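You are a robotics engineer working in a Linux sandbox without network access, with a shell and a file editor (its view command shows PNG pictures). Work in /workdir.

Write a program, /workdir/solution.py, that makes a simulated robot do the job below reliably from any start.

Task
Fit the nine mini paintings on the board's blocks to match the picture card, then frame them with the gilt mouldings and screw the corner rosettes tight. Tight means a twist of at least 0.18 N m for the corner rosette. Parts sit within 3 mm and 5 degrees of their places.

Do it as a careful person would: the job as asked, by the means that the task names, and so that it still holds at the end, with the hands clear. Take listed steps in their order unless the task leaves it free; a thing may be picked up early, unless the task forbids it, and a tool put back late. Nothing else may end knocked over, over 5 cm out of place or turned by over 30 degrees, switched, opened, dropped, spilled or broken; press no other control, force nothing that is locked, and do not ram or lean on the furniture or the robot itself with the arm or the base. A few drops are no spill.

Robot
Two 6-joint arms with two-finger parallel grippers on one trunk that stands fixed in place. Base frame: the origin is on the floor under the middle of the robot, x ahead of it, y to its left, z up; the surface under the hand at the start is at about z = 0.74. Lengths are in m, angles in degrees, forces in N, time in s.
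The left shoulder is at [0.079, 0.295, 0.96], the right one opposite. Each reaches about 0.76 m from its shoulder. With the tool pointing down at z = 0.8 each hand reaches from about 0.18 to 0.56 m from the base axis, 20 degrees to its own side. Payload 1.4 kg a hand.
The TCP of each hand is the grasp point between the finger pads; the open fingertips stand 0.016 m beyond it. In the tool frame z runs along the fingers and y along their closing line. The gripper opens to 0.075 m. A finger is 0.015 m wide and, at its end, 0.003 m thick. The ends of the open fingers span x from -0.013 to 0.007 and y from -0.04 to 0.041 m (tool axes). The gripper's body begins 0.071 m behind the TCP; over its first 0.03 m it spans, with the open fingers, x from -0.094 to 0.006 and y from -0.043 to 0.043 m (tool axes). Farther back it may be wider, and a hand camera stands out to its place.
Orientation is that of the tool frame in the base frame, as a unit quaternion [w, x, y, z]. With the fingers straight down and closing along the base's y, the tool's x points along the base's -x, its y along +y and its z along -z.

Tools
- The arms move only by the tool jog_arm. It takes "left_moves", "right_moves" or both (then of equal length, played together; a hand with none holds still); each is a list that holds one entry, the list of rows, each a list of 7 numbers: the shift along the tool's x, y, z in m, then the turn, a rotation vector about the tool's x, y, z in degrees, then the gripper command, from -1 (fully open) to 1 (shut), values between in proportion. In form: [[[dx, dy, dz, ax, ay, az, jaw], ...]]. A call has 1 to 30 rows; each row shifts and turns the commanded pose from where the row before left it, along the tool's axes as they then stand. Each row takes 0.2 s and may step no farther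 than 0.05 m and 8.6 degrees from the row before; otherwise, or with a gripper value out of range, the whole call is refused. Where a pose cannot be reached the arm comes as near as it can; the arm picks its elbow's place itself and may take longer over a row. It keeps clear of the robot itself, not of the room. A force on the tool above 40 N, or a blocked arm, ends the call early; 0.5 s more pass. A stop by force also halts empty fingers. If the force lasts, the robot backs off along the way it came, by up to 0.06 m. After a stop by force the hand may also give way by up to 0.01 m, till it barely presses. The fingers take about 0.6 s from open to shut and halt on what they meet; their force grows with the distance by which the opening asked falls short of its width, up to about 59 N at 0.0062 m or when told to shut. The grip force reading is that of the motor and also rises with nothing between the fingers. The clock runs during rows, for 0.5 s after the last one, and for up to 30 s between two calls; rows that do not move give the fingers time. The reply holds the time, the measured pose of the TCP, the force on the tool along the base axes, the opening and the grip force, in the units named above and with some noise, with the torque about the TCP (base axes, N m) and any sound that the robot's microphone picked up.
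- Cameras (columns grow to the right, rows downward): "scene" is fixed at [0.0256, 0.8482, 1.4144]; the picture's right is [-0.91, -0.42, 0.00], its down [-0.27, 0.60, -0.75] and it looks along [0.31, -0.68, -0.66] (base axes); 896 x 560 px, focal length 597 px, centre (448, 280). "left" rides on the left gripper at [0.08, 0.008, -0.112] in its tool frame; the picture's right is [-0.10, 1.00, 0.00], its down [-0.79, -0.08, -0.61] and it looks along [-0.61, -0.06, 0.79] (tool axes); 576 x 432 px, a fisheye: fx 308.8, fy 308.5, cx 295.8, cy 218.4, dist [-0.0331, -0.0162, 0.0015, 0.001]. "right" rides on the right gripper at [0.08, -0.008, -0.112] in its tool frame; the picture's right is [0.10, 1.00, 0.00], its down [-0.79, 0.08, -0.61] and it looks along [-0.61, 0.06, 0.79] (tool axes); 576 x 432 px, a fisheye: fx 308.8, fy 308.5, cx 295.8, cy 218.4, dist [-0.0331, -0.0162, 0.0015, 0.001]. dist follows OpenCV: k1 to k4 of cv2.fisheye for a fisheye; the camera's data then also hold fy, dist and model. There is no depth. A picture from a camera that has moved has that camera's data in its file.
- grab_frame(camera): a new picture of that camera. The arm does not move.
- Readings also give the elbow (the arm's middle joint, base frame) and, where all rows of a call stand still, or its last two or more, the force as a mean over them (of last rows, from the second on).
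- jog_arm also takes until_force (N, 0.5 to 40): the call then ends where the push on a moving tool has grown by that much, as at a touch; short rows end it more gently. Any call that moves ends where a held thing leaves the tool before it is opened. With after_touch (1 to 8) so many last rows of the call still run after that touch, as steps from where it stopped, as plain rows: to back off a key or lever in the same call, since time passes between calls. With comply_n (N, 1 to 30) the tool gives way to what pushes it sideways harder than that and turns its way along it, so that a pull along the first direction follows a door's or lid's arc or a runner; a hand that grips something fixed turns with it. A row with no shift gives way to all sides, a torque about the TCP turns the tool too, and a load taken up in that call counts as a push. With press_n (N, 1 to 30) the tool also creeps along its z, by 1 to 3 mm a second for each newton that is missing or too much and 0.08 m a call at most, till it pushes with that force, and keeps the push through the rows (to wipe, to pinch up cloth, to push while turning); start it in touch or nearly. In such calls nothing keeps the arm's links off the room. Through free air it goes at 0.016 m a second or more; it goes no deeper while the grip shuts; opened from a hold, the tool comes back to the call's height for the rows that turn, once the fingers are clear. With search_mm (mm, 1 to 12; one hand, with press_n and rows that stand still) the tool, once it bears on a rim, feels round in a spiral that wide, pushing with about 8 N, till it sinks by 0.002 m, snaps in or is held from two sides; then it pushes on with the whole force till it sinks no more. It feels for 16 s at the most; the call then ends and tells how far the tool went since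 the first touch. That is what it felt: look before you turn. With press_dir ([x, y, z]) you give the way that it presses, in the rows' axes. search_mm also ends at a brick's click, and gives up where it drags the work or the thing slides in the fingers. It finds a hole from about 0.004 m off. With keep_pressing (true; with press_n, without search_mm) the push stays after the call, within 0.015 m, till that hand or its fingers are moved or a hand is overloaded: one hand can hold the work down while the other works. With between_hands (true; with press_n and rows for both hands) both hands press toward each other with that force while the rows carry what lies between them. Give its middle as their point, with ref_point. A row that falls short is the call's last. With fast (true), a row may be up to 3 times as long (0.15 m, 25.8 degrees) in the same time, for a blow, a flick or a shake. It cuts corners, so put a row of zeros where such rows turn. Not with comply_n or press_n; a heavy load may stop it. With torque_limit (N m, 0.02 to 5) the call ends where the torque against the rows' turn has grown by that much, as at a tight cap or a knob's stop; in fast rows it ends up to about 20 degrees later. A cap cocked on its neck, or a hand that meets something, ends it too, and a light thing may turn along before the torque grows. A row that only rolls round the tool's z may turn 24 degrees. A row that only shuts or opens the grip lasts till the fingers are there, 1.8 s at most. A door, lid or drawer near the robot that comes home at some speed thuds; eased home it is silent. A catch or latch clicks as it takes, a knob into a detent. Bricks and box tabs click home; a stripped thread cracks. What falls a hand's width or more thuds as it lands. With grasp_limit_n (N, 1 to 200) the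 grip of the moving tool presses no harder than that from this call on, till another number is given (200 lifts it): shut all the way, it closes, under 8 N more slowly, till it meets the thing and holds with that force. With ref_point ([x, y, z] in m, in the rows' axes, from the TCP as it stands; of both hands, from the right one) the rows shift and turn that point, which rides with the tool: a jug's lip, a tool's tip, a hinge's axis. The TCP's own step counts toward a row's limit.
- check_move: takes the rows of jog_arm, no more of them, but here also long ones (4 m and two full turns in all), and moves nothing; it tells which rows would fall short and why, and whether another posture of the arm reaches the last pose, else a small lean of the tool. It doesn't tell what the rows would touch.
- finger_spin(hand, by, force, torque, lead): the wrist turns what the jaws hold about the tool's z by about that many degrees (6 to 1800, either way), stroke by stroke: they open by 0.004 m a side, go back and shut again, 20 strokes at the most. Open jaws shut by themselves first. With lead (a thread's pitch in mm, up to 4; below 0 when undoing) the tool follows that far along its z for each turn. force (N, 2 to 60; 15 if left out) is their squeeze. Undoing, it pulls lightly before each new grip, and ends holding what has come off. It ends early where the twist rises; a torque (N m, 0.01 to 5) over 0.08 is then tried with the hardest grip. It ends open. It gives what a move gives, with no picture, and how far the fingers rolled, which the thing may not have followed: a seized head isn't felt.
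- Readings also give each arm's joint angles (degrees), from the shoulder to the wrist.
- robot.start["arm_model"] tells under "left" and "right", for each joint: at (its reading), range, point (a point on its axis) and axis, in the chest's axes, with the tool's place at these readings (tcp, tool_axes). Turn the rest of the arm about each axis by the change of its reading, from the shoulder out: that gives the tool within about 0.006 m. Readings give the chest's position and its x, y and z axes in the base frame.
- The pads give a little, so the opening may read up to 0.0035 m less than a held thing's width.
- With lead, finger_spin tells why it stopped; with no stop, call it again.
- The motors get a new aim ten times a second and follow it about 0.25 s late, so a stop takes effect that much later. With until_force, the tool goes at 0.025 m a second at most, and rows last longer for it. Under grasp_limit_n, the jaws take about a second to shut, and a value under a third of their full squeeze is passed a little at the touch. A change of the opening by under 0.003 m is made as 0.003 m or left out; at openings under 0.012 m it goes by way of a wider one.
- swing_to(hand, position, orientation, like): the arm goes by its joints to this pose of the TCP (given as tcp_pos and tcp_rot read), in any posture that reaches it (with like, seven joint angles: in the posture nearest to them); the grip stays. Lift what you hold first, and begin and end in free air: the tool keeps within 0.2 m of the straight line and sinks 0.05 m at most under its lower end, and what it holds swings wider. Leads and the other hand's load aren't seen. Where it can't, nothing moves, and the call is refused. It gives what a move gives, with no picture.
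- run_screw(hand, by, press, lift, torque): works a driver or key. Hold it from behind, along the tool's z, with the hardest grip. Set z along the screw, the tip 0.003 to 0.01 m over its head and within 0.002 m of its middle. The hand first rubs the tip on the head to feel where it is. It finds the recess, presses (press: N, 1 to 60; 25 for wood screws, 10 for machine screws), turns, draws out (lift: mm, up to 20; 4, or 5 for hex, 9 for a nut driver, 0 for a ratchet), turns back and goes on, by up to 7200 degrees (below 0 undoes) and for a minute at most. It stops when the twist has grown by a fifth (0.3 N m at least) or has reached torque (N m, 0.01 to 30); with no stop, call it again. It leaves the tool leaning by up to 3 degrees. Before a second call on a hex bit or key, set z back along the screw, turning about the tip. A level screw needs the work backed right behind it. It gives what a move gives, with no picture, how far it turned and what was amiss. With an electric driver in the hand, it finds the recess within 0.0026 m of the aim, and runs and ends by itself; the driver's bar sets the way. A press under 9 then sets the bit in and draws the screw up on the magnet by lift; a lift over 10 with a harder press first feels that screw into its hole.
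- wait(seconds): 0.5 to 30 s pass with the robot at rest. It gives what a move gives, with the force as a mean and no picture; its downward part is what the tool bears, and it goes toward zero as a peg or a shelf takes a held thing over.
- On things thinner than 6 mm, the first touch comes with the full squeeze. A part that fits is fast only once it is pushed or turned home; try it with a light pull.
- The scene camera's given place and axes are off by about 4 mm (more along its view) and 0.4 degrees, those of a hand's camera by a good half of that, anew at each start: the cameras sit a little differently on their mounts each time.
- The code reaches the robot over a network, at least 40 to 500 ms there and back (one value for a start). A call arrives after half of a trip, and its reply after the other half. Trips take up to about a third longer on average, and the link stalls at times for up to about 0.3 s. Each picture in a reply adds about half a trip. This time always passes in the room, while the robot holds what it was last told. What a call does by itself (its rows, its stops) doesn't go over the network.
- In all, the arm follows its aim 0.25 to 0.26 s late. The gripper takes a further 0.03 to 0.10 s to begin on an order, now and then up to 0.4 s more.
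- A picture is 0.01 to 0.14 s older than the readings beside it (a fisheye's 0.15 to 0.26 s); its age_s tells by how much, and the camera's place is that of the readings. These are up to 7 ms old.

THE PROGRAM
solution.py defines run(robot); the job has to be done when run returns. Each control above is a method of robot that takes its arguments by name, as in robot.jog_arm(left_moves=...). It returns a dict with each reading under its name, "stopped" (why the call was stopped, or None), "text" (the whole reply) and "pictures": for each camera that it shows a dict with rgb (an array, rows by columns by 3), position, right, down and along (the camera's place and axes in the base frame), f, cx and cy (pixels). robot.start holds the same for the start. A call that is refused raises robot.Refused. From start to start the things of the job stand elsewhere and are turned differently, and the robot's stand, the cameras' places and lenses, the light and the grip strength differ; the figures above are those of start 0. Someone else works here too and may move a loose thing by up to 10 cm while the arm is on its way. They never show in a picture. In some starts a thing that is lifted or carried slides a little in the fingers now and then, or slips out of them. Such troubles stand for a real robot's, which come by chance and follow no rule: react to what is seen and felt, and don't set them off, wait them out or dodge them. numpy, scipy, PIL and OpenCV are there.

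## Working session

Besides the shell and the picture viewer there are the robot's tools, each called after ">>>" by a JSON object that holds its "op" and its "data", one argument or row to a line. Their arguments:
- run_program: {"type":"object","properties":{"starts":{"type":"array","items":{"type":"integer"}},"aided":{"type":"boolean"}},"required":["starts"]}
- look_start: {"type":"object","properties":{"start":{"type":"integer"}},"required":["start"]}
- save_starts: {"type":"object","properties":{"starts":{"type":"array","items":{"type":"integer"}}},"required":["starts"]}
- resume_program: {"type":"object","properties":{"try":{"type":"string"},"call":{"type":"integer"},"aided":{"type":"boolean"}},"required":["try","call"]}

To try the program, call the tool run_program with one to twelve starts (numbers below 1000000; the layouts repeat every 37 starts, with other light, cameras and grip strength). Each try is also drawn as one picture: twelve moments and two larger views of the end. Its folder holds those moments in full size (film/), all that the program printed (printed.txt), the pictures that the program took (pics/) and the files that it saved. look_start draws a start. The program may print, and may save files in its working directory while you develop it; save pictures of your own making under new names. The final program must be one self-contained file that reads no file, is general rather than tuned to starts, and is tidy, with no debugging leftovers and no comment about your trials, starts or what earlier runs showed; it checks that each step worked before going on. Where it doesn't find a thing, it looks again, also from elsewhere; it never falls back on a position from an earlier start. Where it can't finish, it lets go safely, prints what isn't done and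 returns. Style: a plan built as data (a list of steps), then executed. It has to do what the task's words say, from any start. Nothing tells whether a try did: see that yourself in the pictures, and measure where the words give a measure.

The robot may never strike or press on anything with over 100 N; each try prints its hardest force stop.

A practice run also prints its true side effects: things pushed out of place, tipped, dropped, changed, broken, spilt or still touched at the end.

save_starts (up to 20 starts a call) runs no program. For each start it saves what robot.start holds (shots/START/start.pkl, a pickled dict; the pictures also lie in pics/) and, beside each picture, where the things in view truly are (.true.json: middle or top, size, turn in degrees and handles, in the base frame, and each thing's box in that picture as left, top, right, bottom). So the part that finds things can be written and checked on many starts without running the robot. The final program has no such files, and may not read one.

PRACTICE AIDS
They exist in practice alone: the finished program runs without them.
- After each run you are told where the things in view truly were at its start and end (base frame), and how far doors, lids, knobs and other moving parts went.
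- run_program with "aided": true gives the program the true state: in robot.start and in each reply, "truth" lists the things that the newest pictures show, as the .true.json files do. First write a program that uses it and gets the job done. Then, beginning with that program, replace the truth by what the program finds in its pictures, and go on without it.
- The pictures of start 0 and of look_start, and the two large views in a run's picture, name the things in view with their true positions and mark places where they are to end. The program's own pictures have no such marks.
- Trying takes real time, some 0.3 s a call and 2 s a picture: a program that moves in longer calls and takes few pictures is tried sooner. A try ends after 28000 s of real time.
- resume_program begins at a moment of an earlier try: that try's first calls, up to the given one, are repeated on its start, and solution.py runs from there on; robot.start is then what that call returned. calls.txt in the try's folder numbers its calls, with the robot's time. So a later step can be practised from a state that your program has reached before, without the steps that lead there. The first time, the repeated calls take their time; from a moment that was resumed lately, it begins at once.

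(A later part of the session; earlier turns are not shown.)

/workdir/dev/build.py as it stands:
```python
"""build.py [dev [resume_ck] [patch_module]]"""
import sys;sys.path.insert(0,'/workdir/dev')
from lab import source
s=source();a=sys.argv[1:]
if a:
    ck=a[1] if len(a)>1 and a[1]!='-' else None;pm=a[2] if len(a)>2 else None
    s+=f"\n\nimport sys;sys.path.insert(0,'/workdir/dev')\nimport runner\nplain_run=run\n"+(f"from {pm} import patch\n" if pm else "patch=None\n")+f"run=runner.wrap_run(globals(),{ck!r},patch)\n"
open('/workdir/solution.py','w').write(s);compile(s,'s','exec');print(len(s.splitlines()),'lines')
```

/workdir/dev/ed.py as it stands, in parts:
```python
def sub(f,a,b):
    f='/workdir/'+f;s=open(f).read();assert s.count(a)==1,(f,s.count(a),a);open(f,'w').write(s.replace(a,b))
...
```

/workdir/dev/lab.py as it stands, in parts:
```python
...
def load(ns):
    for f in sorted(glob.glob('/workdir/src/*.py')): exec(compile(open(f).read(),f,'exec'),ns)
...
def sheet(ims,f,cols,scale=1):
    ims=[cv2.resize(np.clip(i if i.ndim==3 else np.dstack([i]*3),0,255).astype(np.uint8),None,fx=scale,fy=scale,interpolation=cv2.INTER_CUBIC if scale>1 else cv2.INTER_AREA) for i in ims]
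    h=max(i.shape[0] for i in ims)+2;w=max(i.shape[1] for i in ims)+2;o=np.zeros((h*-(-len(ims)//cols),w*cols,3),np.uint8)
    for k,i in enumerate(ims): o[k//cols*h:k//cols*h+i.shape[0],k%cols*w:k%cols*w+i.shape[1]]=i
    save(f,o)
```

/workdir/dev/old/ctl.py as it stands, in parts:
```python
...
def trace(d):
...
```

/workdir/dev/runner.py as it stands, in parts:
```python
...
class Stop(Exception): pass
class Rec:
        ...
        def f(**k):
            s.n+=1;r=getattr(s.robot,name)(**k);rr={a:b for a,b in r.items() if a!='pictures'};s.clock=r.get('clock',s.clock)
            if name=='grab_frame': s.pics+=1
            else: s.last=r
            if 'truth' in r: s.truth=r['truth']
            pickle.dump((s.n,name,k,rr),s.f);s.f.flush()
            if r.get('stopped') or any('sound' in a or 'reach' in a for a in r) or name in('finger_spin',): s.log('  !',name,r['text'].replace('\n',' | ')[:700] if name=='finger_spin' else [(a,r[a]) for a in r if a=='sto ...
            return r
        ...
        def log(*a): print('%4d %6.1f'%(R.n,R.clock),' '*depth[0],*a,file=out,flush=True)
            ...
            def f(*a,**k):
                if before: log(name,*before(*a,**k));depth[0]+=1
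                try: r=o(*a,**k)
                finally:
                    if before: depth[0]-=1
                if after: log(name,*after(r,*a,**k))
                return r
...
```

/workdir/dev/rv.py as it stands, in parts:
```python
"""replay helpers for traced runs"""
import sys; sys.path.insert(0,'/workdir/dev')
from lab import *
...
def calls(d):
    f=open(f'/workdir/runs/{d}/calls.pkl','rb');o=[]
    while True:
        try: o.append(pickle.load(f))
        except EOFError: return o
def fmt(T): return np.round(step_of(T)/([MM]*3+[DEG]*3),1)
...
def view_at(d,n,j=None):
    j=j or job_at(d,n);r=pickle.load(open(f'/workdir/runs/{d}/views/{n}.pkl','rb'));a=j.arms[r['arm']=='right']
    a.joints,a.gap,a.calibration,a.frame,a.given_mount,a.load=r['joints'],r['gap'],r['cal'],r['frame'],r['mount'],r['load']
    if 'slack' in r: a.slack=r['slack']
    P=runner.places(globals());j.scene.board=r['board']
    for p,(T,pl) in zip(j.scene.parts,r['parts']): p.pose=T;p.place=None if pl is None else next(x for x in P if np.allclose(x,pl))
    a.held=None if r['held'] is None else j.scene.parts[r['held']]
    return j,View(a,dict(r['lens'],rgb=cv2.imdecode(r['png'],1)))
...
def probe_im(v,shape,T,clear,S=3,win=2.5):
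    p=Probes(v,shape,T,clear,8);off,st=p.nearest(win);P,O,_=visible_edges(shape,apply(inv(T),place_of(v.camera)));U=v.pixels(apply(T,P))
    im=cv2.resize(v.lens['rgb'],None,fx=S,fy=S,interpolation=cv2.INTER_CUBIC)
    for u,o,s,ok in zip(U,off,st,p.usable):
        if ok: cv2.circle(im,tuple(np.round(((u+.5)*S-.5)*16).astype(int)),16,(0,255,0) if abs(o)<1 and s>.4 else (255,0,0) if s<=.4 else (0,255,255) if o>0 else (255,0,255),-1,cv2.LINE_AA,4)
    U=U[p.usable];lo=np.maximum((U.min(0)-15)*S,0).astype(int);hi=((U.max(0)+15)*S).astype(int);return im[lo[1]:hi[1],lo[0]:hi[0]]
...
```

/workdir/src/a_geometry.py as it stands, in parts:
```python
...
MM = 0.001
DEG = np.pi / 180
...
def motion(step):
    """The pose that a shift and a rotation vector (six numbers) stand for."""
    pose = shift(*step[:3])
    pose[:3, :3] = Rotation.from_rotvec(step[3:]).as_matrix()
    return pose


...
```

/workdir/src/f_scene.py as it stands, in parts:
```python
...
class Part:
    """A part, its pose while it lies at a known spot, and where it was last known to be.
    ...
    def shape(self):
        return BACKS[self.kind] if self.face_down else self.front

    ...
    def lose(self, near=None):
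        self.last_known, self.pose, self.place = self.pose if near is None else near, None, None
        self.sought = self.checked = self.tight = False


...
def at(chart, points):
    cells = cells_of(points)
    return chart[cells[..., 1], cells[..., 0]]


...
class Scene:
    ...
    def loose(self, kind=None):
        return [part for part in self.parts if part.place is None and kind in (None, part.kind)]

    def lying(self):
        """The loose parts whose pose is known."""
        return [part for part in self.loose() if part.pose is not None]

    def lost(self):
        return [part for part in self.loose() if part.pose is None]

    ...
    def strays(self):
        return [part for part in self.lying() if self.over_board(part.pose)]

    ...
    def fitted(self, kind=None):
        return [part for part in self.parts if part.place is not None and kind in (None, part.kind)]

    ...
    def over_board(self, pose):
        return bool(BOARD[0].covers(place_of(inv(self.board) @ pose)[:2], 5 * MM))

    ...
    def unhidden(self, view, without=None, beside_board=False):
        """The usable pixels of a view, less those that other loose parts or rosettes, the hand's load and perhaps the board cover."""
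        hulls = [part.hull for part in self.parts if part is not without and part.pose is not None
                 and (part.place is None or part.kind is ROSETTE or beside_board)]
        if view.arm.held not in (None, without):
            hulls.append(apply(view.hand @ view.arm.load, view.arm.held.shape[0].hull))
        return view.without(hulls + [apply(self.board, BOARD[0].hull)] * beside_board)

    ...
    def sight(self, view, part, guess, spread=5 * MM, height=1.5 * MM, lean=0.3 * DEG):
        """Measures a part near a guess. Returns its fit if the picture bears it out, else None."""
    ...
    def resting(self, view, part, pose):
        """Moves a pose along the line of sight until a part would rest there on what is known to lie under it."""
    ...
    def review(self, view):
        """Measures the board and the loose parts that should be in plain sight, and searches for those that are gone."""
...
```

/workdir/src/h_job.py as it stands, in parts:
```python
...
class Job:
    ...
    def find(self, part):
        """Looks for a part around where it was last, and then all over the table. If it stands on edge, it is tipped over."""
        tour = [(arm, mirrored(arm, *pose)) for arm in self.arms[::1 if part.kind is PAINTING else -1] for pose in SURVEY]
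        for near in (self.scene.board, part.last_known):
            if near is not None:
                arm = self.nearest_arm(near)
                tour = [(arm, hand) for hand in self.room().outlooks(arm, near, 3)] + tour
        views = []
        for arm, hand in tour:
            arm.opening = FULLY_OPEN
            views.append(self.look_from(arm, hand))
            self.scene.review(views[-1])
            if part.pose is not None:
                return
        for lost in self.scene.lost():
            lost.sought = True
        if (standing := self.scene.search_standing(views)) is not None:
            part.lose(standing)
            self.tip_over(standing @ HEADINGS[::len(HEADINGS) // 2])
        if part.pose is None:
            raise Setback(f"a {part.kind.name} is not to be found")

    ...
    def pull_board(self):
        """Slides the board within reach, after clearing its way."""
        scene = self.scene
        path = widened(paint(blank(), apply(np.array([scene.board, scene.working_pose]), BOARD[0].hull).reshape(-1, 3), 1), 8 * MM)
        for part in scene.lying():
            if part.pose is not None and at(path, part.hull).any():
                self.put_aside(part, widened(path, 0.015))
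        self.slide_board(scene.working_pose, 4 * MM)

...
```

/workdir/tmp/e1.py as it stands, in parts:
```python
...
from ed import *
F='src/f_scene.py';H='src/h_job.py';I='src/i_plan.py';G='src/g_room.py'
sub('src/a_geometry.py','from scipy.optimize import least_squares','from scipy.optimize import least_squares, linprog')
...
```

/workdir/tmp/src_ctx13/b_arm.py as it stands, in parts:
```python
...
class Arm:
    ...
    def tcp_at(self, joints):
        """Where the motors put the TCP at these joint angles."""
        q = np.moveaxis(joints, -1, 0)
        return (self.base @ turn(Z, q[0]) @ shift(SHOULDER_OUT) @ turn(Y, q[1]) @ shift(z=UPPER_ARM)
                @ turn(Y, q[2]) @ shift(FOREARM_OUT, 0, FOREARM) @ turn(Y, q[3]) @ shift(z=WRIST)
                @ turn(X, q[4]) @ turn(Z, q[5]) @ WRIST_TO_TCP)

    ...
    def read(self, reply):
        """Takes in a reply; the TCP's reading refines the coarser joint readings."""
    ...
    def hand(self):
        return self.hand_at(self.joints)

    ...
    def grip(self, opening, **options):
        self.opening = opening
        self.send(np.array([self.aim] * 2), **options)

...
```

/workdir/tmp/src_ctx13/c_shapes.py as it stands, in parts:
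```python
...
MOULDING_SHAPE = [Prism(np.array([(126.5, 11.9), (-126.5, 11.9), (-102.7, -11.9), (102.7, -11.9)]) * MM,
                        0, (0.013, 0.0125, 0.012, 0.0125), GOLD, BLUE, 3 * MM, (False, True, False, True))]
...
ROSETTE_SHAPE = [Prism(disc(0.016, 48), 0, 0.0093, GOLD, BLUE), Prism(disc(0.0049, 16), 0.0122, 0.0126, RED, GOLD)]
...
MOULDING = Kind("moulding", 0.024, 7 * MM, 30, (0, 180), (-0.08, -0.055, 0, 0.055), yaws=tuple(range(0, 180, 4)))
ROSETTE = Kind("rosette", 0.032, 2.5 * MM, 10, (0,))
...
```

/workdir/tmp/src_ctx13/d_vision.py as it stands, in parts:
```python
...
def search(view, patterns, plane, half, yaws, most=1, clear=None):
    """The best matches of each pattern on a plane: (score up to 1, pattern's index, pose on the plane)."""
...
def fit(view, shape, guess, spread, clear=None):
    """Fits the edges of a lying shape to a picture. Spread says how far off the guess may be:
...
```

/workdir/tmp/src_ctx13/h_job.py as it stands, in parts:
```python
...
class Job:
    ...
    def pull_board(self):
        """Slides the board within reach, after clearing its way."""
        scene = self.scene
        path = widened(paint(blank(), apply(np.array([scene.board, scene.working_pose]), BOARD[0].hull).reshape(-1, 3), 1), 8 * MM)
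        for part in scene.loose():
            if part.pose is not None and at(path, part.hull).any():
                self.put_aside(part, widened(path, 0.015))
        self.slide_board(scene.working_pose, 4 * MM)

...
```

```bash
cd /workdir; cat > tmp/e2.py <<'EOF'
import sys;sys.path.insert(0,'/workdir/dev')
from ed import *
H='src/h_job.py'
sub(H,'''        for part in scene.lying():
            if part.pose is not None and at(path''','''        for part in scene.loose():
            if part.pose is not None and at(path''')
sub(H,'''            part.lose(standing)
''','''            part.last_known = standing
''')
EOF
python tmp/e2.py; cd dev; cat > t_find.py <<'EOF'
"""t_find.py RUN index lo hi : lose part index, review each view alone"""
import sys,os
from rv import *
run,idx,lo,hi=sys.argv[1],*map(int,sys.argv[2:5])
for n in sorted(int(f[:-4]) for f in os.listdir(f'/workdir/runs/{run}/views')):
    if not lo<=n<=hi: continue
    j,v=view_at(run,n);S=j.scene;p=S.parts[idx];old=p.pose;p.lose();t=time.time()
    S.review(v)
    print(n,v.arm.name[0],None if p.pose is None else (fmt(p.pose),p.face_down),'%.1fs'%(time.time()-t))
EOF
python t_find.py 050_start3705 10 775 840; python t_find.py 050_start3705 10 901 918
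```

```text
777 r (array([296.8, -99.1, 768.4,   6.3,  11.4,  -0.6]), False) 0.7s
779 r None 1.6s
781 r (array([296.7, -97.3, 769.6,   6.4,  12.6,  -0.6]), False) 1.0s
783 r None 1.4s
791 r (array([297. , -98.2, 770.4,   7.1,   9.4,  -0.9]), False) 0.6s
793 r (array([ 301.2, -102.3,  766.2,    3.2,   10.3,   -0.4]), False) 0.7s
795 r (array([296.8, -98.2, 770.7,   7. ,  12.9,  -0.6]), False) 0.5s
798 l None 1.5s
800 l None 1.6s
802 l None 1.5s
806 r None 0.2s
808 r None 0.3s
810 r None 0.3s
812 r None 0.6s
814 r None 0.6s
816 r (array([298.1, -96.6, 769.1,   8.8,   7.4,  -1. ]), False) 0.8s
818 r None 1.7s
820 r None 1.3s
822 r None 0.5s
826 l None 0.2s
828 l None 0.2s
830 l None 0.2s
832 l None 0.5s
834 l None 0.7s
836 l (array([297.9, -99.8, 767. ,   4.1,  11.5,  -0.4]), False) 0.8s
839 r None 1.3s
903 r None 1.4s
905 r (array([300.5, -93.3, 768.1,   7.9,   9.3,   0.3]), False) 0.4s
907 r (array([ 300.1, -104.5,  767.4,    2.4,   10. ,   -0.4]), False) 0.8s
910 l None 1.4s
912 l None 1.5s
914 l None 1.5s
917 r None 1.6s
```

```bash
cd /workdir/dev; cat > t_x.py <<'EOF'
from rv import *
run='050_start3705';ims=[]
for n in (783,839,895):
    j,v=view_at(run,n);S=j.scene;p=S.parts[10];p.face_down=False;g=motion(np.array([296.7, -97.3, 769.6,   6.4,  12.6,  -0.6])*([MM]*3+[DEG]*3));p.pose=g
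    clear=S.unhidden(v,p)
    r=fit(v,p.shape,g,(7*MM,3*MM,3*DEG,1e-4),clear);f=fit(v,p.shape,r.pose,(1.5*MM,3*MM,3*DEG,1e-4),clear)
    m=fit(v, p.shape[1:], f.pose, (0.4 * MM, 1e-5, 1e-5, 1e-4), clear)
    print(n,fmt(f.pose),f.count,f.support,m.count,m.support, S.sight(v,p,g,7*MM,3*MM,3*DEG) is not None)
    ims.append(cv2.resize(probe_im(v,p.shape,f.pose,clear,6),(500,500)))
sheet(ims,'/workdir/tmp/a.png',3)
EOF
python t_x.py
```

```text
783 [297.9 -98.3 768.9   5.7  12.3  -0.5] 37 0.578125 16 1.0 True
839 [297.5 -98.2 769.2   5.7  12.8  -0.5] 36 0.5625 16 1.0 True
895 [297.6 -98.4 769.2   6.1  12.1  -0.6] 36 0.5625 16 1.0 True
```

View /workdir/tmp/a.png

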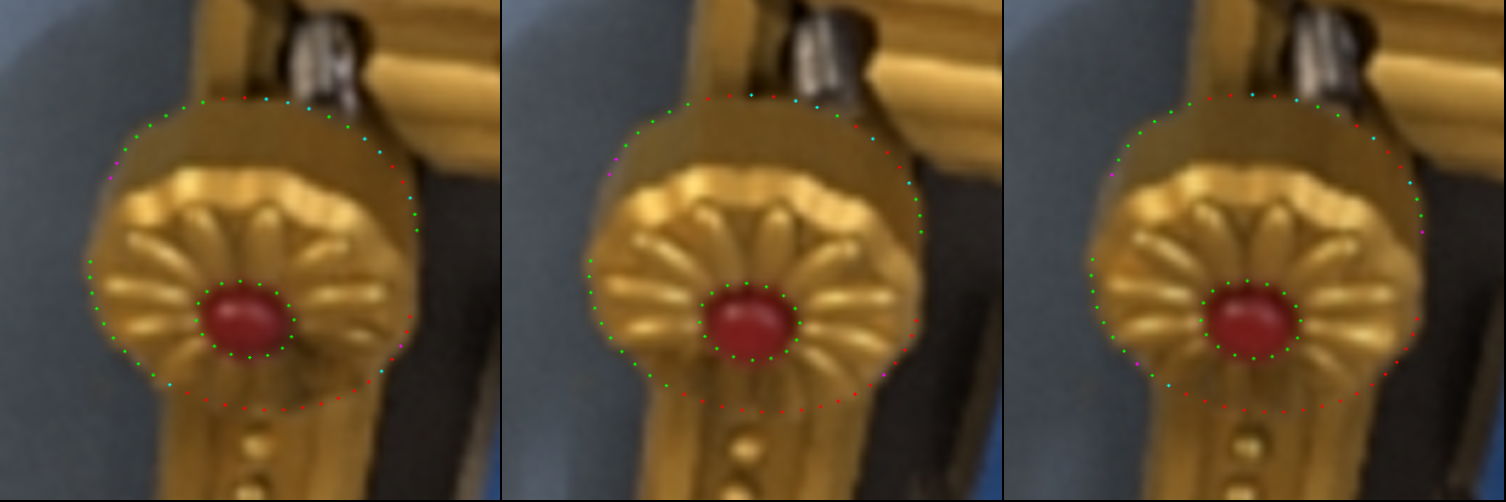

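```bash
cd /workdir/dev; cat > t_fp.py <<'EOF'
"""false finds of an extra lost part"""
import sys,os,re
from rv import *
from multiprocessing import Pool
def one(a):
    run,n=a
    try: j,v=view_at(run,n)
    except Exception: return None
    S=j.scene
    if v.arm.held or not S.parts or S.lost() or S.strays(): return None
    fk=[Part(ROSETTE,ROSETTE_SHAPE),Part(MOULDING,MOULDING_SHAPE)];S.parts=S.parts+fk;S.review(v)
    return [(run,n,p.kind.name,p.face_down,fmt(p.pose),S.over_board(p.pose),len(S.fitted())) for p in fk if p.pose is not None and S.over_board(p.pose)]
if __name__=='__main__':
    A=[]
    for run in sys.argv[1:]:
        L=open(f'/workdir/runs/{run}/trace.txt').read().splitlines()
        ns=sorted({int(m.group(1)) for l in L if (m:=re.search(r'^\s*(\d+).*?(look_at|sits) ',l))});A+=[(run,n) for n in ns[::3]]
    R=[r for r in Pool(os.cpu_count()).map(one,A) if r is not None];print(len(R))
    for r in R:
        for x in r: print(*x)
EOF
nproc; time OMP_NUM_THREADS=1 python t_fp.py 050_start3700 050_start3703 050_start3707 050_start3708 050_start3711 050_start3722 050_start3723 050_start43 049_start3701 049_start3702 049_start3709 049_start3712
```

```text
2
Still running in the background as job /tmp/bash_jobs.1000/c92e0fed1ea6 (pid 10420).
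```

```bash
cd /workdir/dev; cat > t_slip.py <<'EOF'
import glob,re,pickle,os
import numpy as np
rows=[]
for d in sorted(glob.glob('/workdir/runs/04[5-9]_*')+glob.glob('/workdir/runs/050_*')):
    if not os.path.exists(d+'/calls.pkl'): continue
    f=open(d+'/calls.pkl','rb');C=[]
    while True:
        try: C.append(pickle.load(f))
        except EOFError: break
    L=open(d+'/trace.txt').read().splitlines()
    takes=[(int(l.split()[0]),float(l.split()[1]),l.split()[4]) for l in L if re.match(r'\s*\d+\s+[\d.]+\s+take ',l)]
    gr=[(int(l.split()[0]),float(l.split()[1])) for l in L if ' grasp gap' in l]
    k=0
    for n,name,kw,r in C:
        if r.get('stopped') and 'left the tool' in r['stopped']:
            h='left' if '(left' in r['stopped'] else 'right';t=[x for x in takes if x[0]<n];g=[x for x in gr if x[0]<=n]
            if not t or not g: continue
            k+=1;rows.append((os.path.basename(d),n,t[-1][2],n-g[-1][0],round(r['clock']-g[-1][1],1),np.round(r[h+'_tcp_pos'],2).tolist()))
    print(os.path.basename(d)[:3]+os.path.basename(d)[9:],len(takes),k,end=' | ')
print()
for r in rows: print(*r)
EOF
python t_slip.py | cut -c1-2000
```

```text
04521 23 0 | 04524 24 0 | 04525 28 0 | 04526 26 0 | 04528 30 1 | 04529 25 0 | 04530 25 0 | 04531 26 0 | 04630 0 0 | 04731 1 0 | 04833 28 1 | 04834 24 0 | 04835 31 2 | 04836 21 1 | 04843 6 0 | 04854 23 0 | 04855 25 0 | 04864 23 0 | 04934 23 0 | 0493701 27 0 | 0493702 22 1 | 0493709 27 1 | 0493712 24 1 | 0493720 22 0 | 0493732 26 1 | 04943 26 2 | 0503700 26 0 | 0503703 26 1 | 0503704 23 1 | 0503705 38 4 | 0503707 30 0 | 0503708 27 0 | 0503710 34 0 | 0503711 25 1 | 0503722 25 0 | 0503723 20 0 | 05043 25 2 | 
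045_start28 568 moulding 3 3.9 [0.38, -0.1, 0.83]
048_start33 602 moulding 1 1.5 [0.44, -0.28, 0.8]
048_start35 240 painting 1 1.9 [0.57, 0.28, 0.8]
048_start35 575 moulding 3 4.6 [0.34, -0.11, 0.82]
048_start36 321 painting 3 5.5 [0.33, 0.07, 0.82]
049_start3702 133 painting 1 1.7 [0.56, 0.01, 0.81]
049_start3709 391 painting 3 5.9 [0.33, -0.0, 0.82]
049_start3712 1456 rosette 464 842.6 [0.28, -0.1, 0.8]
049_start3732 761 rosette 1 1.4 [0.35, -0.47, 0.8]
049_start43 150 painting 18 19.3 [0.47, 0.08, 0.78]
049_start43 300 painting 3 5.0 [0.42, 0.16, 0.81]
050_start3703 345 painting 3 3.8 [0.34, 0.06, 0.81]
050_start3704 636 moulding 3 4.4 [0.47, -0.2, 0.81]
050_start3705 267 painting 3 4.1 [0.37, 0.19, 0.81]
050_start3705 510 moulding 1 1.2 [0.33, -0.34, 0.81]
050_start3705 735 rosette 3 3.8 [0.49, -0.16, 0.81]
050_start3705 768 rosette 3 4.4 [0.29, -0.09, 0.81]
050_start3711 723 rosette 3 4.9 [0.34, -0.08, 0.83]
050_start43 499 moulding 1 1.4 [0.32, -0.2, 0.81]
050_start43 653 rosette 4 6.7 [0.35, -0.18, 0.8]
```

```bash
cd /workdir/dev; cat p_one.py; cat > p_drop.py <<'EOF'
"""practice of the recovery: opens the fingers on the way, mostly over the board; stops before the tightening"""
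import numpy as np, os, re
import runner
def patch(G,job,R):
    Arm,Job=G['Arm'],G['JobClass'];log=G['log'];rng=np.random.default_rng(int(re.findall(r'\d+',os.getcwd())[-1]));G['LIMIT'][0]=60
    P={'painting':.25,'moulding':.5,'rosette':.5};armed=[None];count={}
    otake=Job.take
    def take(s,h):
        armed[0]=None;otake(s,h);k=h.part.kind.name
        if h.final and not h.part.face_down and s.scene.over_board(h.target) and count.get(k,0)<3 and rng.random()<P[k]: armed[0]=rng.uniform(.45,1.05)
    Job.take=take
    osend=Arm.send
    def send(a,aims,**k):
        if armed[0] is None or not a.held or len(aims)<5: return osend(a,aims,**k)
        i=max(1,min(int(armed[0]*len(aims)),len(aims)-1));armed[0]=None;kind=a.held.kind;count[kind.name]=count.get(kind.name,0)+1
        tcps=a.tcp_at(np.vstack([a.aim,aims[:min(i+2,30)]]));steps=G['step_of'](np.linalg.inv(tcps[:-1])@tcps[1:])/([1]*3+[np.pi/180]*3)
        jaw=float(np.clip(1-2*(kind.width+.006)/.075,-1,1))
        a.read(R.jog_arm(**{a.name+'_moves':[[[*row,1. if n<i-1 else jaw] for n,row in enumerate(steps.tolist())]]},fast=True));a.aim=aims[len(steps)-1]
        a.grip(kind.width+.006);a.grip(0);log('DROP',kind.name,job.scene.parts.index(a.held),G['fmt'](np.linalg.inv(job.scene.board)@a.hand@a.load))
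        return 'dropped'
    Arm.send=send
    def tighten(s,p): raise runner.Stop()
    Job.tighten=tighten
EOF
cat /tmp/bash_jobs.1000/c92e0fed1ea6/stdout
```

```text
def patch(G,job,R):
    oatt=G['attempt'];cnt=[0]
    import runner
    def att(j,name,action):
        cnt[0]+=1
        if cnt[0]>N and name!='recover': raise runner.Stop()
        return oatt(j,name,action)
    G['attempt']=att
N=int(open('/workdir/dev/N').read())
_p=patch
def patch(G,job,R):
    _p(G,job,R);mp=G['make_plan']
    def plan(j):
        P=mp(j)
        for s in P:
            if s.name in open('/workdir/dev/SKIP').read().split(';'): s.failures=1
        return P
    G['make_plan']=plan
2
```

```bash
cat /tmp/bash_jobs.1000/c92e0fed1ea6/stdout /tmp/bash_jobs.1000/c92e0fed1ea6/stderr
```

```text
2
496
049_start3709 824 rosette True [ 512.6 -107.   762.5   14.5    1.8    0. ] True 14

real	14m3.721s
user	27m19.065s
sys	0m6.523s
```

```bash
cd /workdir
python dev/build.py dev - p_drop
```

```text
2143 lines
```

>>> {"op": "run_program", "data": {
  "starts": [3713,3714,3715,3716,3717,3718,3719,3721,3724,3725,3726],
  "aided": true
}}

```text
start 3713: the program ran to its end; ended at 5283 s after 2464 calls; force stops 0; side effects: nine side1 on the floor; picture: runs/051_start3713/film.png
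truly, at the start (base frame, m): mounting board middle [0.43, -0.01, 0.757], turned -90.0 degrees; mini painting middle [0.563, 0.279, 0.746], turned -37.0 degrees; mini painting middle [0.278, 0.185, 0.746], turned 173.0 degrees; mini painting middle [0.361, 0.262, 0.746], turned -22.0 degrees; mini painting middle [0.454, 0.385, 0.746], turned 74.0 degrees; mini painting middle [0.35, 0.366, 0.746], turned -67.0 degrees; mini painting middle [0.446, 0.279, 0.746], turned -83.0 degrees; mini painting middle [0.322, 0.465, 0.746], turned -167.0 degrees; mini painting middle [0.478, 0.175, 0.746], turned -50.0 degrees; mini painting middle [0.547, 0.379, 0.746], turned 167.0 degrees; gilt moulding middle [0.458, -0.18, 0.747], turned 5.0 degrees; gilt moulding middle [0.377, -0.289, 0.747], turned -177.0 degrees; gilt moulding middle [0.265, -0.004, 0.747], turned 94.0 degrees; gilt moulding middle [0.528, -0.386, 0.747], turned -19.0 degrees; corner rosette middle [0.558, -0.509, 0.746], turned 20.0 degrees; corner rosette middle [0.481, -0.474, 0.746], turned -69.0 degrees
truly, at the end (base frame, m): mounting board middle [0.407, 0.014, 0.757], turned -90.0 degrees; mini painting middle [0.472, 0.08, 0.762], turned -90.0 degrees; mini painting middle [0.472, 0.014, 0.762], turned -90.0 degrees; mini painting middle [0.473, -0.052, 0.762], turned -91.0 degrees; mini painting middle [0.407, 0.08, 0.762], turned -90.0 degrees; mini painting middle [0.407, 0.014, 0.762], turned -90.0 degrees; mini painting middle [0.407, -0.053, 0.762], turned -89.0 degrees; mini painting middle [0.341, 0.08, 0.762], turned -90.0 degrees; mini painting middle [0.34, 0.014, 0.762], turned -90.0 degrees; mini painting middle [0.341, -0.053, 0.762], turned -90.0 degrees; gilt moulding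 middle [0.292, 0.012, 0.759], turned -90.0 degrees; gilt moulding middle [0.157, -0.281, 0.007], turned -179.0 degrees; gilt moulding middle [0.407, 0.134, 0.759], turned 179.0 degrees; gilt moulding middle [0.406, -0.104, 0.759], turned -179.0 degrees; corner rosette middle [0.558, -0.509, 0.746], turned 20.0 degrees; corner rosette middle [0.481, -0.474, 0.746], turned -69.0 degrees
oulding is not where it was
clear the board: the moulding lies out of this grasp's reach
clear the board: the moulding is not where it was
clear the board: the moulding is not where it was
clear the board: the moulding is not where it was
clear the board: the moulding lies out of this grasp's reach
clear the board: the moulding lies out of this grasp's reach
clear the board: the moulding is not where it was
clear the board: the moulding is not where it was
clear the board: the moulding is not where it was
clear the board: the moulding lies out of this grasp's reach
clear the board: the moulding is not where it was
clear the board: the moulding is not where it was
clear the board: the moulding is not where it was
clear the board: the moulding is not where it was
clear the board: the moulding lies out of this grasp's reach
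clear the board: the moulding is not where it was
clear the board: the moulding lies out of this grasp's reach
clear the board: the moulding is not where it was
lay moulding 3: the moulding does not sit in its place
look for lost parts: a moulding is not to be found
lay moulding 4: dropped
clear the board: the moulding is not where it was
clear the board: the moulding is not where it was
lay moulding 1: the moulding is not where it was
lay moulding 3: the moulding is not where it was
clear the board: the moulding is not where it was
look for lost parts: a moulding is not to be found
lay moulding 4: the moulding is not where it was
lay moulding 1: the moulding lies out of this grasp's reach
lay moulding 3: the moulding is not where it was
lay moulding 4: the moulding does not go between its studs
lay moulding 1: dropped
lay moulding 3: the spot on the table is not free
recover: the spot on the table is not free
recover: the spot on the table is not free
recover: the spot on the table is not free
lay moulding 4: the moulding does not go between its studs
lay moulding 1: stopped in row 1 (right hand): the arm was blocked; the commanded pose is now the measured one
lay moulding 1: a moulding is not to be found
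lay moulding 1: a moulding is not to be found
lay moulding 1: a moulding is not to be found
Not done: lay moulding 1; check moulding 1; start rosette 1; start rosette 2; start rosette 3; start rosette 4; tighten rosette 1; tighten rosette 2; tighten rosette 3; tighten rosette 4; check painting 1; check painting 2; check painting 3; check painting 4; check painting 5; check painting 6; check painting 7; check painting 8; check painting 9

start 3714: the program did not end by itself; ended at 2249 s after 939 calls; force stops 0; side effects: none; picture: runs/051_start3714/film.png
truly, at the start (base frame, m): mounting board middle [0.378, 0.071, 0.757], turned -99.0 degrees; mini painting middle [0.595, 0.231, 0.746], turned -120.0 degrees; mini painting middle [0.38, 0.505, 0.746], turned 92.0 degrees; mini painting middle [0.6, 0.446, 0.746], turned -72.0 degrees; mini painting middle [0.261, 0.429, 0.746], turned -146.0 degrees; mini painting middle [0.353, 0.346, 0.746], turned 99.0 degrees; mini painting middle [0.476, 0.578, 0.746], turned -26.0 degrees; mini painting middle [0.262, 0.277, 0.746], turned 114.0 degrees; mini painting middle [0.358, 0.268, 0.746], turned 74.0 degrees; mini painting middle [0.304, 0.579, 0.746], turned -6.0 degrees; gilt moulding middle [0.22, -0.252, 0.747], turned 90.0 degrees; gilt moulding middle [0.419, -0.131, 0.747], turned 0.0 degrees; gilt moulding middle [0.408, -0.199, 0.747], turned 179.0 degrees; gilt moulding middle [0.435, -0.245, 0.747], turned 1.0 degrees; corner rosette middle [0.294, -0.376, 0.746], turned -150.0 degrees; corner rosette middle [0.533, -0.424, 0.746], turned 156.0 degrees
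truly, at the end (base frame, m): mounting board middle [0.396, 0.019, 0.757], turned -90.0 degrees; mini painting middle [0.462, 0.085, 0.762], turned -90.0 degrees; mini painting middle [0.458, 0.065, 0.774], turned -74.0 degrees; mini painting middle [0.462, -0.048, 0.762], turned -90.0 degrees; mini painting middle [0.396, 0.085, 0.762], turned -90.0 degrees; mini painting middle [0.396, 0.019, 0.762], turned -90.0 degrees; mini painting middle [0.396, -0.047, 0.762], turned -90.0 degrees; mini painting middle [0.33, 0.086, 0.762], turned -90.0 degrees; mini painting middle [0.33, 0.019, 0.762], turned -90.0 degrees; mini painting middle [0.33, -0.047, 0.762], turned -90.0 degrees; gilt moulding middle [0.22, -0.252, 0.747], turned 90.0 degrees; gilt moulding middle [0.419, -0.131, 0.747], turned 0.0 degrees; gilt moulding middle [0.408, -0.199, 0.747], turned 179.0 degrees; gilt moulding middle [0.435, -0.245, 0.747], turned 1.0 degrees; corner rosette middle [0.294, -0.376, 0.746], turned -150.0 degrees; corner rosette middle [0.533, -0.424, 0.746], turned 156.0 degrees
fit painting 2: dropped
look for lost parts: a painting is not to be found
fit painting 3: the board is not where it was
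fit painting 4: dropped
fit painting 8: dropped
fit painting 2: a painting is not to be found
fit painting 2: a painting is not to be found
fit painting 2: a painting is not to be found
fit painting 2: a painting is not to be found
fit painting 2: a painting is not to be found
fit painting 2: a painting is not to be found

start 3715: the program ran to its end; ended at 5793 s after 2309 calls; force stops 0; side effects: none; picture: runs/051_start3715/film.png
truly, at the start (base frame, m): mounting board middle [0.408, 0.079, 0.757], turned 4.0 degrees; mini painting middle [0.298, 0.267, 0.746], turned 141.0 degrees; mini painting middle [0.216, 0.553, 0.746], turned 166.0 degrees; mini painting middle [0.57, 0.506, 0.746], turned -74.0 degrees; mini painting middle [0.451, 0.48, 0.746], turned -170.0 degrees; mini painting middle [0.414, 0.279, 0.746], turned 139.0 degrees; mini painting middle [0.226, 0.069, 0.746], turned -167.0 degrees; mini painting middle [0.345, 0.434, 0.746], turned 12.0 degrees; mini painting middle [0.474, 0.555, 0.746], turned -174.0 degrees; mini painting middle [0.488, 0.359, 0.746], turned -100.0 degrees; gilt moulding middle [0.365, -0.094, 0.747], turned 1.0 degrees; gilt moulding middle [0.333, -0.156, 0.747], turned 178.0 degrees; gilt moulding middle [0.38, -0.202, 0.747], turned -180.0 degrees; gilt moulding middle [0.378, -0.301, 0.747], turned 6.0 degrees; corner rosette middle [0.631, -0.232, 0.746], turned -88.0 degrees; corner rosette middle [0.557, -0.159, 0.746], turned -34.0 degrees
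truly, at the end (base frame, m): mounting board middle [0.396, 0.025, 0.757], turned 0.0 degrees; mini painting middle [0.461, 0.09, 0.762], turned -90.0 degrees; mini painting middle [0.461, 0.025, 0.762], turned -90.0 degrees; mini painting middle [0.462, -0.041, 0.762], turned -90.0 degrees; mini painting middle [0.396, 0.09, 0.762], turned -90.0 degrees; mini painting middle [0.396, 0.025, 0.762], turned -90.0 degrees; mini painting middle [0.396, -0.041, 0.762], turned -90.0 degrees; mini painting middle [0.33, 0.09, 0.762], turned -90.0 degrees; mini painting middle [0.33, 0.025, 0.762], turned -89.0 degrees; mini painting middle [0.331, -0.041, 0.762], turned -90.0 degrees; gilt moulding middle [0.397, 0.141, 0.759], turned -180.0 degrees; gilt moulding middle [0.513, 0.025, 0.759], turned 90.0 degrees; gilt moulding middle [0.281, 0.023, 0.759], turned -90.0 degrees; gilt moulding middle [0.494, 0.013, 0.768], turned 90.0 degrees; corner rosette middle [0.631, -0.232, 0.746], turned -88.0 degrees; corner rosette middle [0.557, -0.159, 0.746], turned -34.0 degrees
not to be found
clear the board: the moulding is not where it was
clear the board: the moulding is not where it was
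clear the board: the moulding is not where it was
clear the board: the moulding is not where it was
clear the board: the moulding is not where it was
clear the board: the moulding is not where it was
clear the board: the moulding is not where it was
clear the board: the moulding is not where it was
clear the board: the moulding is not where it was
clear the board: the moulding is not where it was
clear the board: the moulding is not where it was
clear the board: the moulding is not where it was
clear the board: the moulding is not where it was
clear the board: the moulding is not where it was
clear the board: the moulding is not where it was
clear the board: the moulding is not where it was
clear the board: the moulding is not where it was
clear the board: the moulding is not where it was
clear the board: the moulding is not where it was
clear the board: the moulding is not where it was
clear the board: the moulding is not where it was
clear the board: the moulding is not where it was
clear the board: the moulding is not where it was
clear the board: the moulding is not where it was
clear the board: the moulding is not where it was
lay moulding 3: dropped
clear the board: the moulding is not where it was
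lay moulding 4: the moulding is not where it was
lay moulding 3: the moulding is not where it was
lay moulding 4: the moulding is not where it was
lay moulding 3: the moulding is not where it was
clear the board: the moulding is not where it was
lay moulding 4: the moulding is not where it was
lay moulding 3: the moulding is not where it was
look for lost parts: a moulding is not to be found
lay moulding 4: the moulding is not where it was
lay moulding 3: the moulding is not where it was
lay moulding 3: the moulding is not where it was
clear the board: the moulding is not where it was
clear the board: the moulding is not where it was
clear the board: the moulding is not where it was
look for lost parts: a moulding is not to be found
lay moulding 3: a moulding is not to be found
Not done: lay moulding 3; check moulding 3; start rosette 1; start rosette 2; start rosette 3; start rosette 4; tighten rosette 1; tighten rosette 2; tighten rosette 3; tighten rosette 4; check painting 1; check painting 2; check painting 3; check painting 4; check painting 5; check painting 6; check painting 7; check painting 8; check painting 9; slide the board back

start 3716: the program ran to its end; ended at 1750 s after 1139 calls; force stops 0; side effects: none; picture: runs/051_start3716/film.png
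truly, at the start (base frame, m): mounting board middle [0.402, 0.03, 0.757], turned -94.0 degrees; mini painting middle [0.472, 0.315, 0.746], turned -91.0 degrees; mini painting middle [0.301, 0.224, 0.746], turned -162.0 degrees; mini painting middle [0.399, 0.417, 0.746], turned -67.0 degrees; mini painting middle [0.564, 0.319, 0.746], turned 27.0 degrees; mini painting middle [0.288, 0.307, 0.746], turned 63.0 degrees; mini painting middle [0.314, 0.513, 0.746], turned -115.0 degrees; mini painting middle [0.448, 0.556, 0.746], turned -31.0 degrees; mini painting middle [0.264, 0.398, 0.746], turned -58.0 degrees; mini painting middle [0.449, 0.22, 0.746], turned -121.0 degrees; gilt moulding middle [0.388, -0.144, 0.747], turned 3.0 degrees; gilt moulding middle [0.387, -0.196, 0.747], turned 177.0 degrees; gilt moulding middle [0.38, -0.252, 0.747], turned -180.0 degrees; gilt moulding middle [0.566, -0.413, 0.747], turned 3.0 degrees; corner rosette middle [0.652, -0.18, 0.746], turned 149.0 degrees; corner rosette middle [0.346, -0.362, 0.746], turned 30.0 degrees
truly, at the end (base frame, m): mounting board middle [0.4, 0.024, 0.757], turned -90.0 degrees; mini painting middle [0.466, 0.09, 0.762], turned -90.0 degrees; mini painting middle [0.466, 0.023, 0.762], turned -90.0 degrees; mini painting middle [0.466, -0.042, 0.762], turned -90.0 degrees; mini painting middle [0.4, 0.09, 0.762], turned -90.0 degrees; mini painting middle [0.4, 0.024, 0.762], turned -89.0 degrees; mini painting middle [0.4, -0.042, 0.762], turned -90.0 degrees; mini painting middle [0.334, 0.09, 0.762], turned -90.0 degrees; mini painting middle [0.334, 0.025, 0.762], turned -90.0 degrees; mini painting middle [0.334, -0.041, 0.762], turned -90.0 degrees; gilt moulding middle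 [0.4, -0.091, 0.759], turned 0.0 degrees; gilt moulding middle [0.286, 0.024, 0.759], turned -90.0 degrees; gilt moulding middle [0.4, 0.139, 0.759], turned 180.0 degrees; gilt moulding middle [0.515, 0.024, 0.759], turned -90.0 degrees; corner rosette middle [0.514, -0.091, 0.778], turned 120.0 degrees; corner rosette middle [0.286, 0.14, 0.778], turned -8.0 degrees
lay moulding 1: dropped
start rosette 2: dropped
dev stop

start 3717: the program ran to its end; ended at 5493 s after 2033 calls; force stops 0; side effects: none; picture: runs/051_start3717/film.png
truly, at the start (base frame, m): mounting board middle [0.404, 0.089, 0.757], turned -82.0 degrees; mini painting middle [0.364, 0.453, 0.746], turned -60.0 degrees; mini painting middle [0.287, 0.275, 0.746], turned 2.0 degrees; mini painting middle [0.543, 0.517, 0.746], turned -165.0 degrees; mini painting middle [0.447, 0.585, 0.746], turned 136.0 degrees; mini painting middle [0.281, 0.52, 0.746], turned 4.0 degrees; mini painting middle [0.479, 0.366, 0.746], turned -1.0 degrees; mini painting middle [0.282, 0.378, 0.746], turned 13.0 degrees; mini painting middle [0.597, 0.257, 0.746], turned -95.0 degrees; mini painting middle [0.404, 0.298, 0.746], turned -163.0 degrees; gilt moulding middle [0.43, -0.09, 0.747], turned 0.0 degrees; gilt moulding middle [0.626, 0.046, 0.747], turned 89.0 degrees; gilt moulding middle [0.393, -0.189, 0.747], turned -180.0 degrees; gilt moulding middle [0.468, -0.3, 0.747], turned -1.0 degrees; corner rosette middle [0.363, -0.137, 0.746], turned 117.0 degrees; corner rosette middle [0.589, -0.164, 0.746], turned -120.0 degrees
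truly, at the end (base frame, m): mounting board middle [0.396, 0.021, 0.757], turned -89.0 degrees; mini painting middle [0.461, 0.088, 0.762], turned -89.0 degrees; mini painting middle [0.463, 0.023, 0.762], turned -90.0 degrees; mini painting middle [0.463, -0.044, 0.762], turned -91.0 degrees; mini painting middle [0.395, 0.087, 0.762], turned -89.0 degrees; mini painting middle [0.397, 0.021, 0.762], turned -89.0 degrees; mini painting middle [0.397, -0.044, 0.762], turned -89.0 degrees; mini painting middle [0.33, 0.086, 0.762], turned -89.0 degrees; mini painting middle [0.33, 0.021, 0.762], turned -89.0 degrees; mini painting middle [0.331, -0.045, 0.762], turned -89.0 degrees; gilt moulding middle [0.393, -0.088, 0.77], turned 9.0 degrees; gilt moulding middle [0.498, 0.08, 0.774], turned -9.0 degrees; gilt moulding middle [0.397, 0.12, 0.77], turned -179.0 degrees; gilt moulding middle [0.527, 0.009, 0.758], turned 73.0 degrees; corner rosette middle [0.363, -0.137, 0.746], turned 117.0 degrees; corner rosette middle [0.589, -0.164, 0.746], turned -120.0 degrees
ured one
lay moulding 1: dropped
clear the board: the moulding is not where it was
clear the board: the moulding is not where it was
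look for lost parts: a moulding is not to be found
lay moulding 2: dropped
clear the board: the moulding is not where it was
clear the board: the moulding is not where it was
clear the board: the moulding is not where it was
clear the board: the moulding is not where it was
lay moulding 3: the moulding does not sit in its place
lay moulding 4: dropped
lay moulding 1: the moulding is not where it was
lay moulding 2: the moulding is not where it was
lay moulding 3: the moulding is not where it was
lay moulding 4: the moulding is not where it was
lay moulding 1: a moulding is not to be found
lay moulding 2: the moulding is not where it was
lay moulding 3: the moulding is not where it was
lay moulding 4: the moulding is not where it was
lay moulding 1: the moulding is not where it was
lay moulding 2: the moulding is not where it was
lay moulding 3: the moulding is not where it was
clear the board: the moulding is not where it was
lay moulding 4: the moulding is not where it was
lay moulding 1: the moulding is not where it was
clear the board: the moulding is not where it was
lay moulding 2: the moulding is not where it was
lay moulding 3: the moulding is not where it was
lay moulding 4: the moulding is not where it was
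lay moulding 1: the moulding is not where it was
lay moulding 2: the moulding is not where it was
lay moulding 3: the moulding is not where it was
lay moulding 4: the moulding is not where it was
lay moulding 1: the moulding is not where it was
lay moulding 2: the moulding is not where it was
lay moulding 3: the moulding is not where it was
clear the board: the moulding is not where it was
lay moulding 4: the moulding is not where it was
lay moulding 1: the moulding is not where it was
lay moulding 2: the moulding is not where it was
lay moulding 3: the moulding is not where it was
lay moulding 4: the moulding is not where it was
Not done: look for lost parts; lay moulding 1; lay moulding 2; lay moulding 3; lay moulding 4; check moulding 1; check moulding 2; check moulding 3; check moulding 4; start rosette 1; start rosette 2; start rosette 3; start rosette 4; tighten rosette 1; tighten rosette 2; tighten rosette 3; tighten rosette 4; check painting 1; check painting 2; check painting 3; check painting 4; check painting 5; check painting 6; check painting 7; check painting 8; check painting 9; slide the board back

start 3718: the program did not end by itself; ended at 1912 s after 862 calls; force stops 0; side effects: none; picture: runs/051_start3718/film.png
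truly, at the start (base frame, m): mounting board middle [0.465, -0.005, 0.757], turned -101.0 degrees; mini painting middle [0.477, 0.361, 0.746], turned 8.0 degrees; mini painting middle [0.306, 0.188, 0.746], turned -91.0 degrees; mini painting middle [0.722, 0.335, 0.746], turned -96.0 degrees; mini painting middle [0.562, 0.326, 0.746], turned -143.0 degrees; mini painting middle [0.368, 0.367, 0.746], turned -92.0 degrees; mini painting middle [0.437, 0.283, 0.746], turned 77.0 degrees; mini painting middle [0.317, 0.283, 0.746], turned 78.0 degrees; mini painting middle [0.504, 0.211, 0.746], turned -178.0 degrees; mini painting middle [0.3, 0.456, 0.746], turned -152.0 degrees; gilt moulding middle [0.453, -0.201, 0.747], turned 0.0 degrees; gilt moulding middle [0.408, -0.287, 0.747], turned 175.0 degrees; gilt moulding middle [0.259, -0.049, 0.747], turned -95.0 degrees; gilt moulding middle [0.591, -0.378, 0.747], turned -85.0 degrees; corner rosette middle [0.275, -0.359, 0.746], turned 8.0 degrees; corner rosette middle [0.316, -0.411, 0.746], turned -4.0 degrees
truly, at the end (base frame, m): mounting board middle [0.389, -0.012, 0.757], turned -92.0 degrees; mini painting middle [0.457, 0.051, 0.762], turned -92.0 degrees; mini painting middle [0.455, -0.014, 0.762], turned -92.0 degrees; mini painting middle [0.453, -0.08, 0.762], turned -91.0 degrees; mini painting middle [0.392, 0.053, 0.762], turned -92.0 degrees; mini painting middle [0.389, -0.012, 0.762], turned -92.0 degrees; mini painting middle [0.393, -0.032, 0.774], turned -72.0 degrees; mini painting middle [0.325, 0.056, 0.762], turned -92.0 degrees; mini painting middle [0.323, -0.01, 0.762], turned -92.0 degrees; mini painting middle [0.321, -0.075, 0.762], turned -92.0 degrees; gilt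 moulding middle [0.453, -0.201, 0.747], turned 0.0 degrees; gilt moulding middle [0.408, -0.287, 0.747], turned 175.0 degrees; gilt moulding middle [0.369, -0.415, 0.747], turned 58.0 degrees; gilt moulding middle [0.591, -0.378, 0.747], turned -85.0 degrees; corner rosette middle [0.275, -0.359, 0.746], turned 8.0 degrees; corner rosette middle [0.316, -0.411, 0.746], turned -4.0 degrees
fit painting 3: dropped
fit painting 6: dropped
look for lost parts: a painting is not to be found
fit painting 8: dropped
fit painting 6: a painting is not to be found
fit painting 6: a painting is not to be found
fit painting 6: a painting is not to be found
fit painting 6: a painting is not to be found
fit painting 6: a painting is not to be found

start 3719: the program did not end by itself; ended at 4363 s after 1427 calls; force stops 0; side effects: none; picture: runs/051_start3719/film.png
truly, at the start (base frame, m): mounting board middle [0.359, -0.011, 0.757], turned -95.0 degrees; mini painting middle [0.237, 0.289, 0.746], turned -38.0 degrees; mini painting middle [0.463, 0.185, 0.746], turned 68.0 degrees; mini painting middle [0.473, 0.439, 0.746], turned 165.0 degrees; mini painting middle [0.55, 0.19, 0.746], turned 59.0 degrees; mini painting middle [0.352, 0.372, 0.746], turned -81.0 degrees; mini painting middle [0.567, 0.029, 0.746], turned 169.0 degrees; mini painting middle [0.427, 0.278, 0.746], turned -123.0 degrees; mini painting middle [0.339, 0.278, 0.746], turned -101.0 degrees; mini painting middle [0.536, 0.346, 0.746], turned 15.0 degrees; gilt moulding middle [0.374, -0.225, 0.747], turned 13.0 degrees; gilt moulding middle [0.588, -0.21, 0.747], turned 91.0 degrees; gilt moulding middle [0.345, -0.309, 0.747], turned -180.0 degrees; gilt moulding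 middle [0.368, -0.364, 0.747], turned 1.0 degrees; corner rosette middle [0.438, -0.503, 0.746], turned -175.0 degrees; corner rosette middle [0.322, -0.491, 0.746], turned 88.0 degrees
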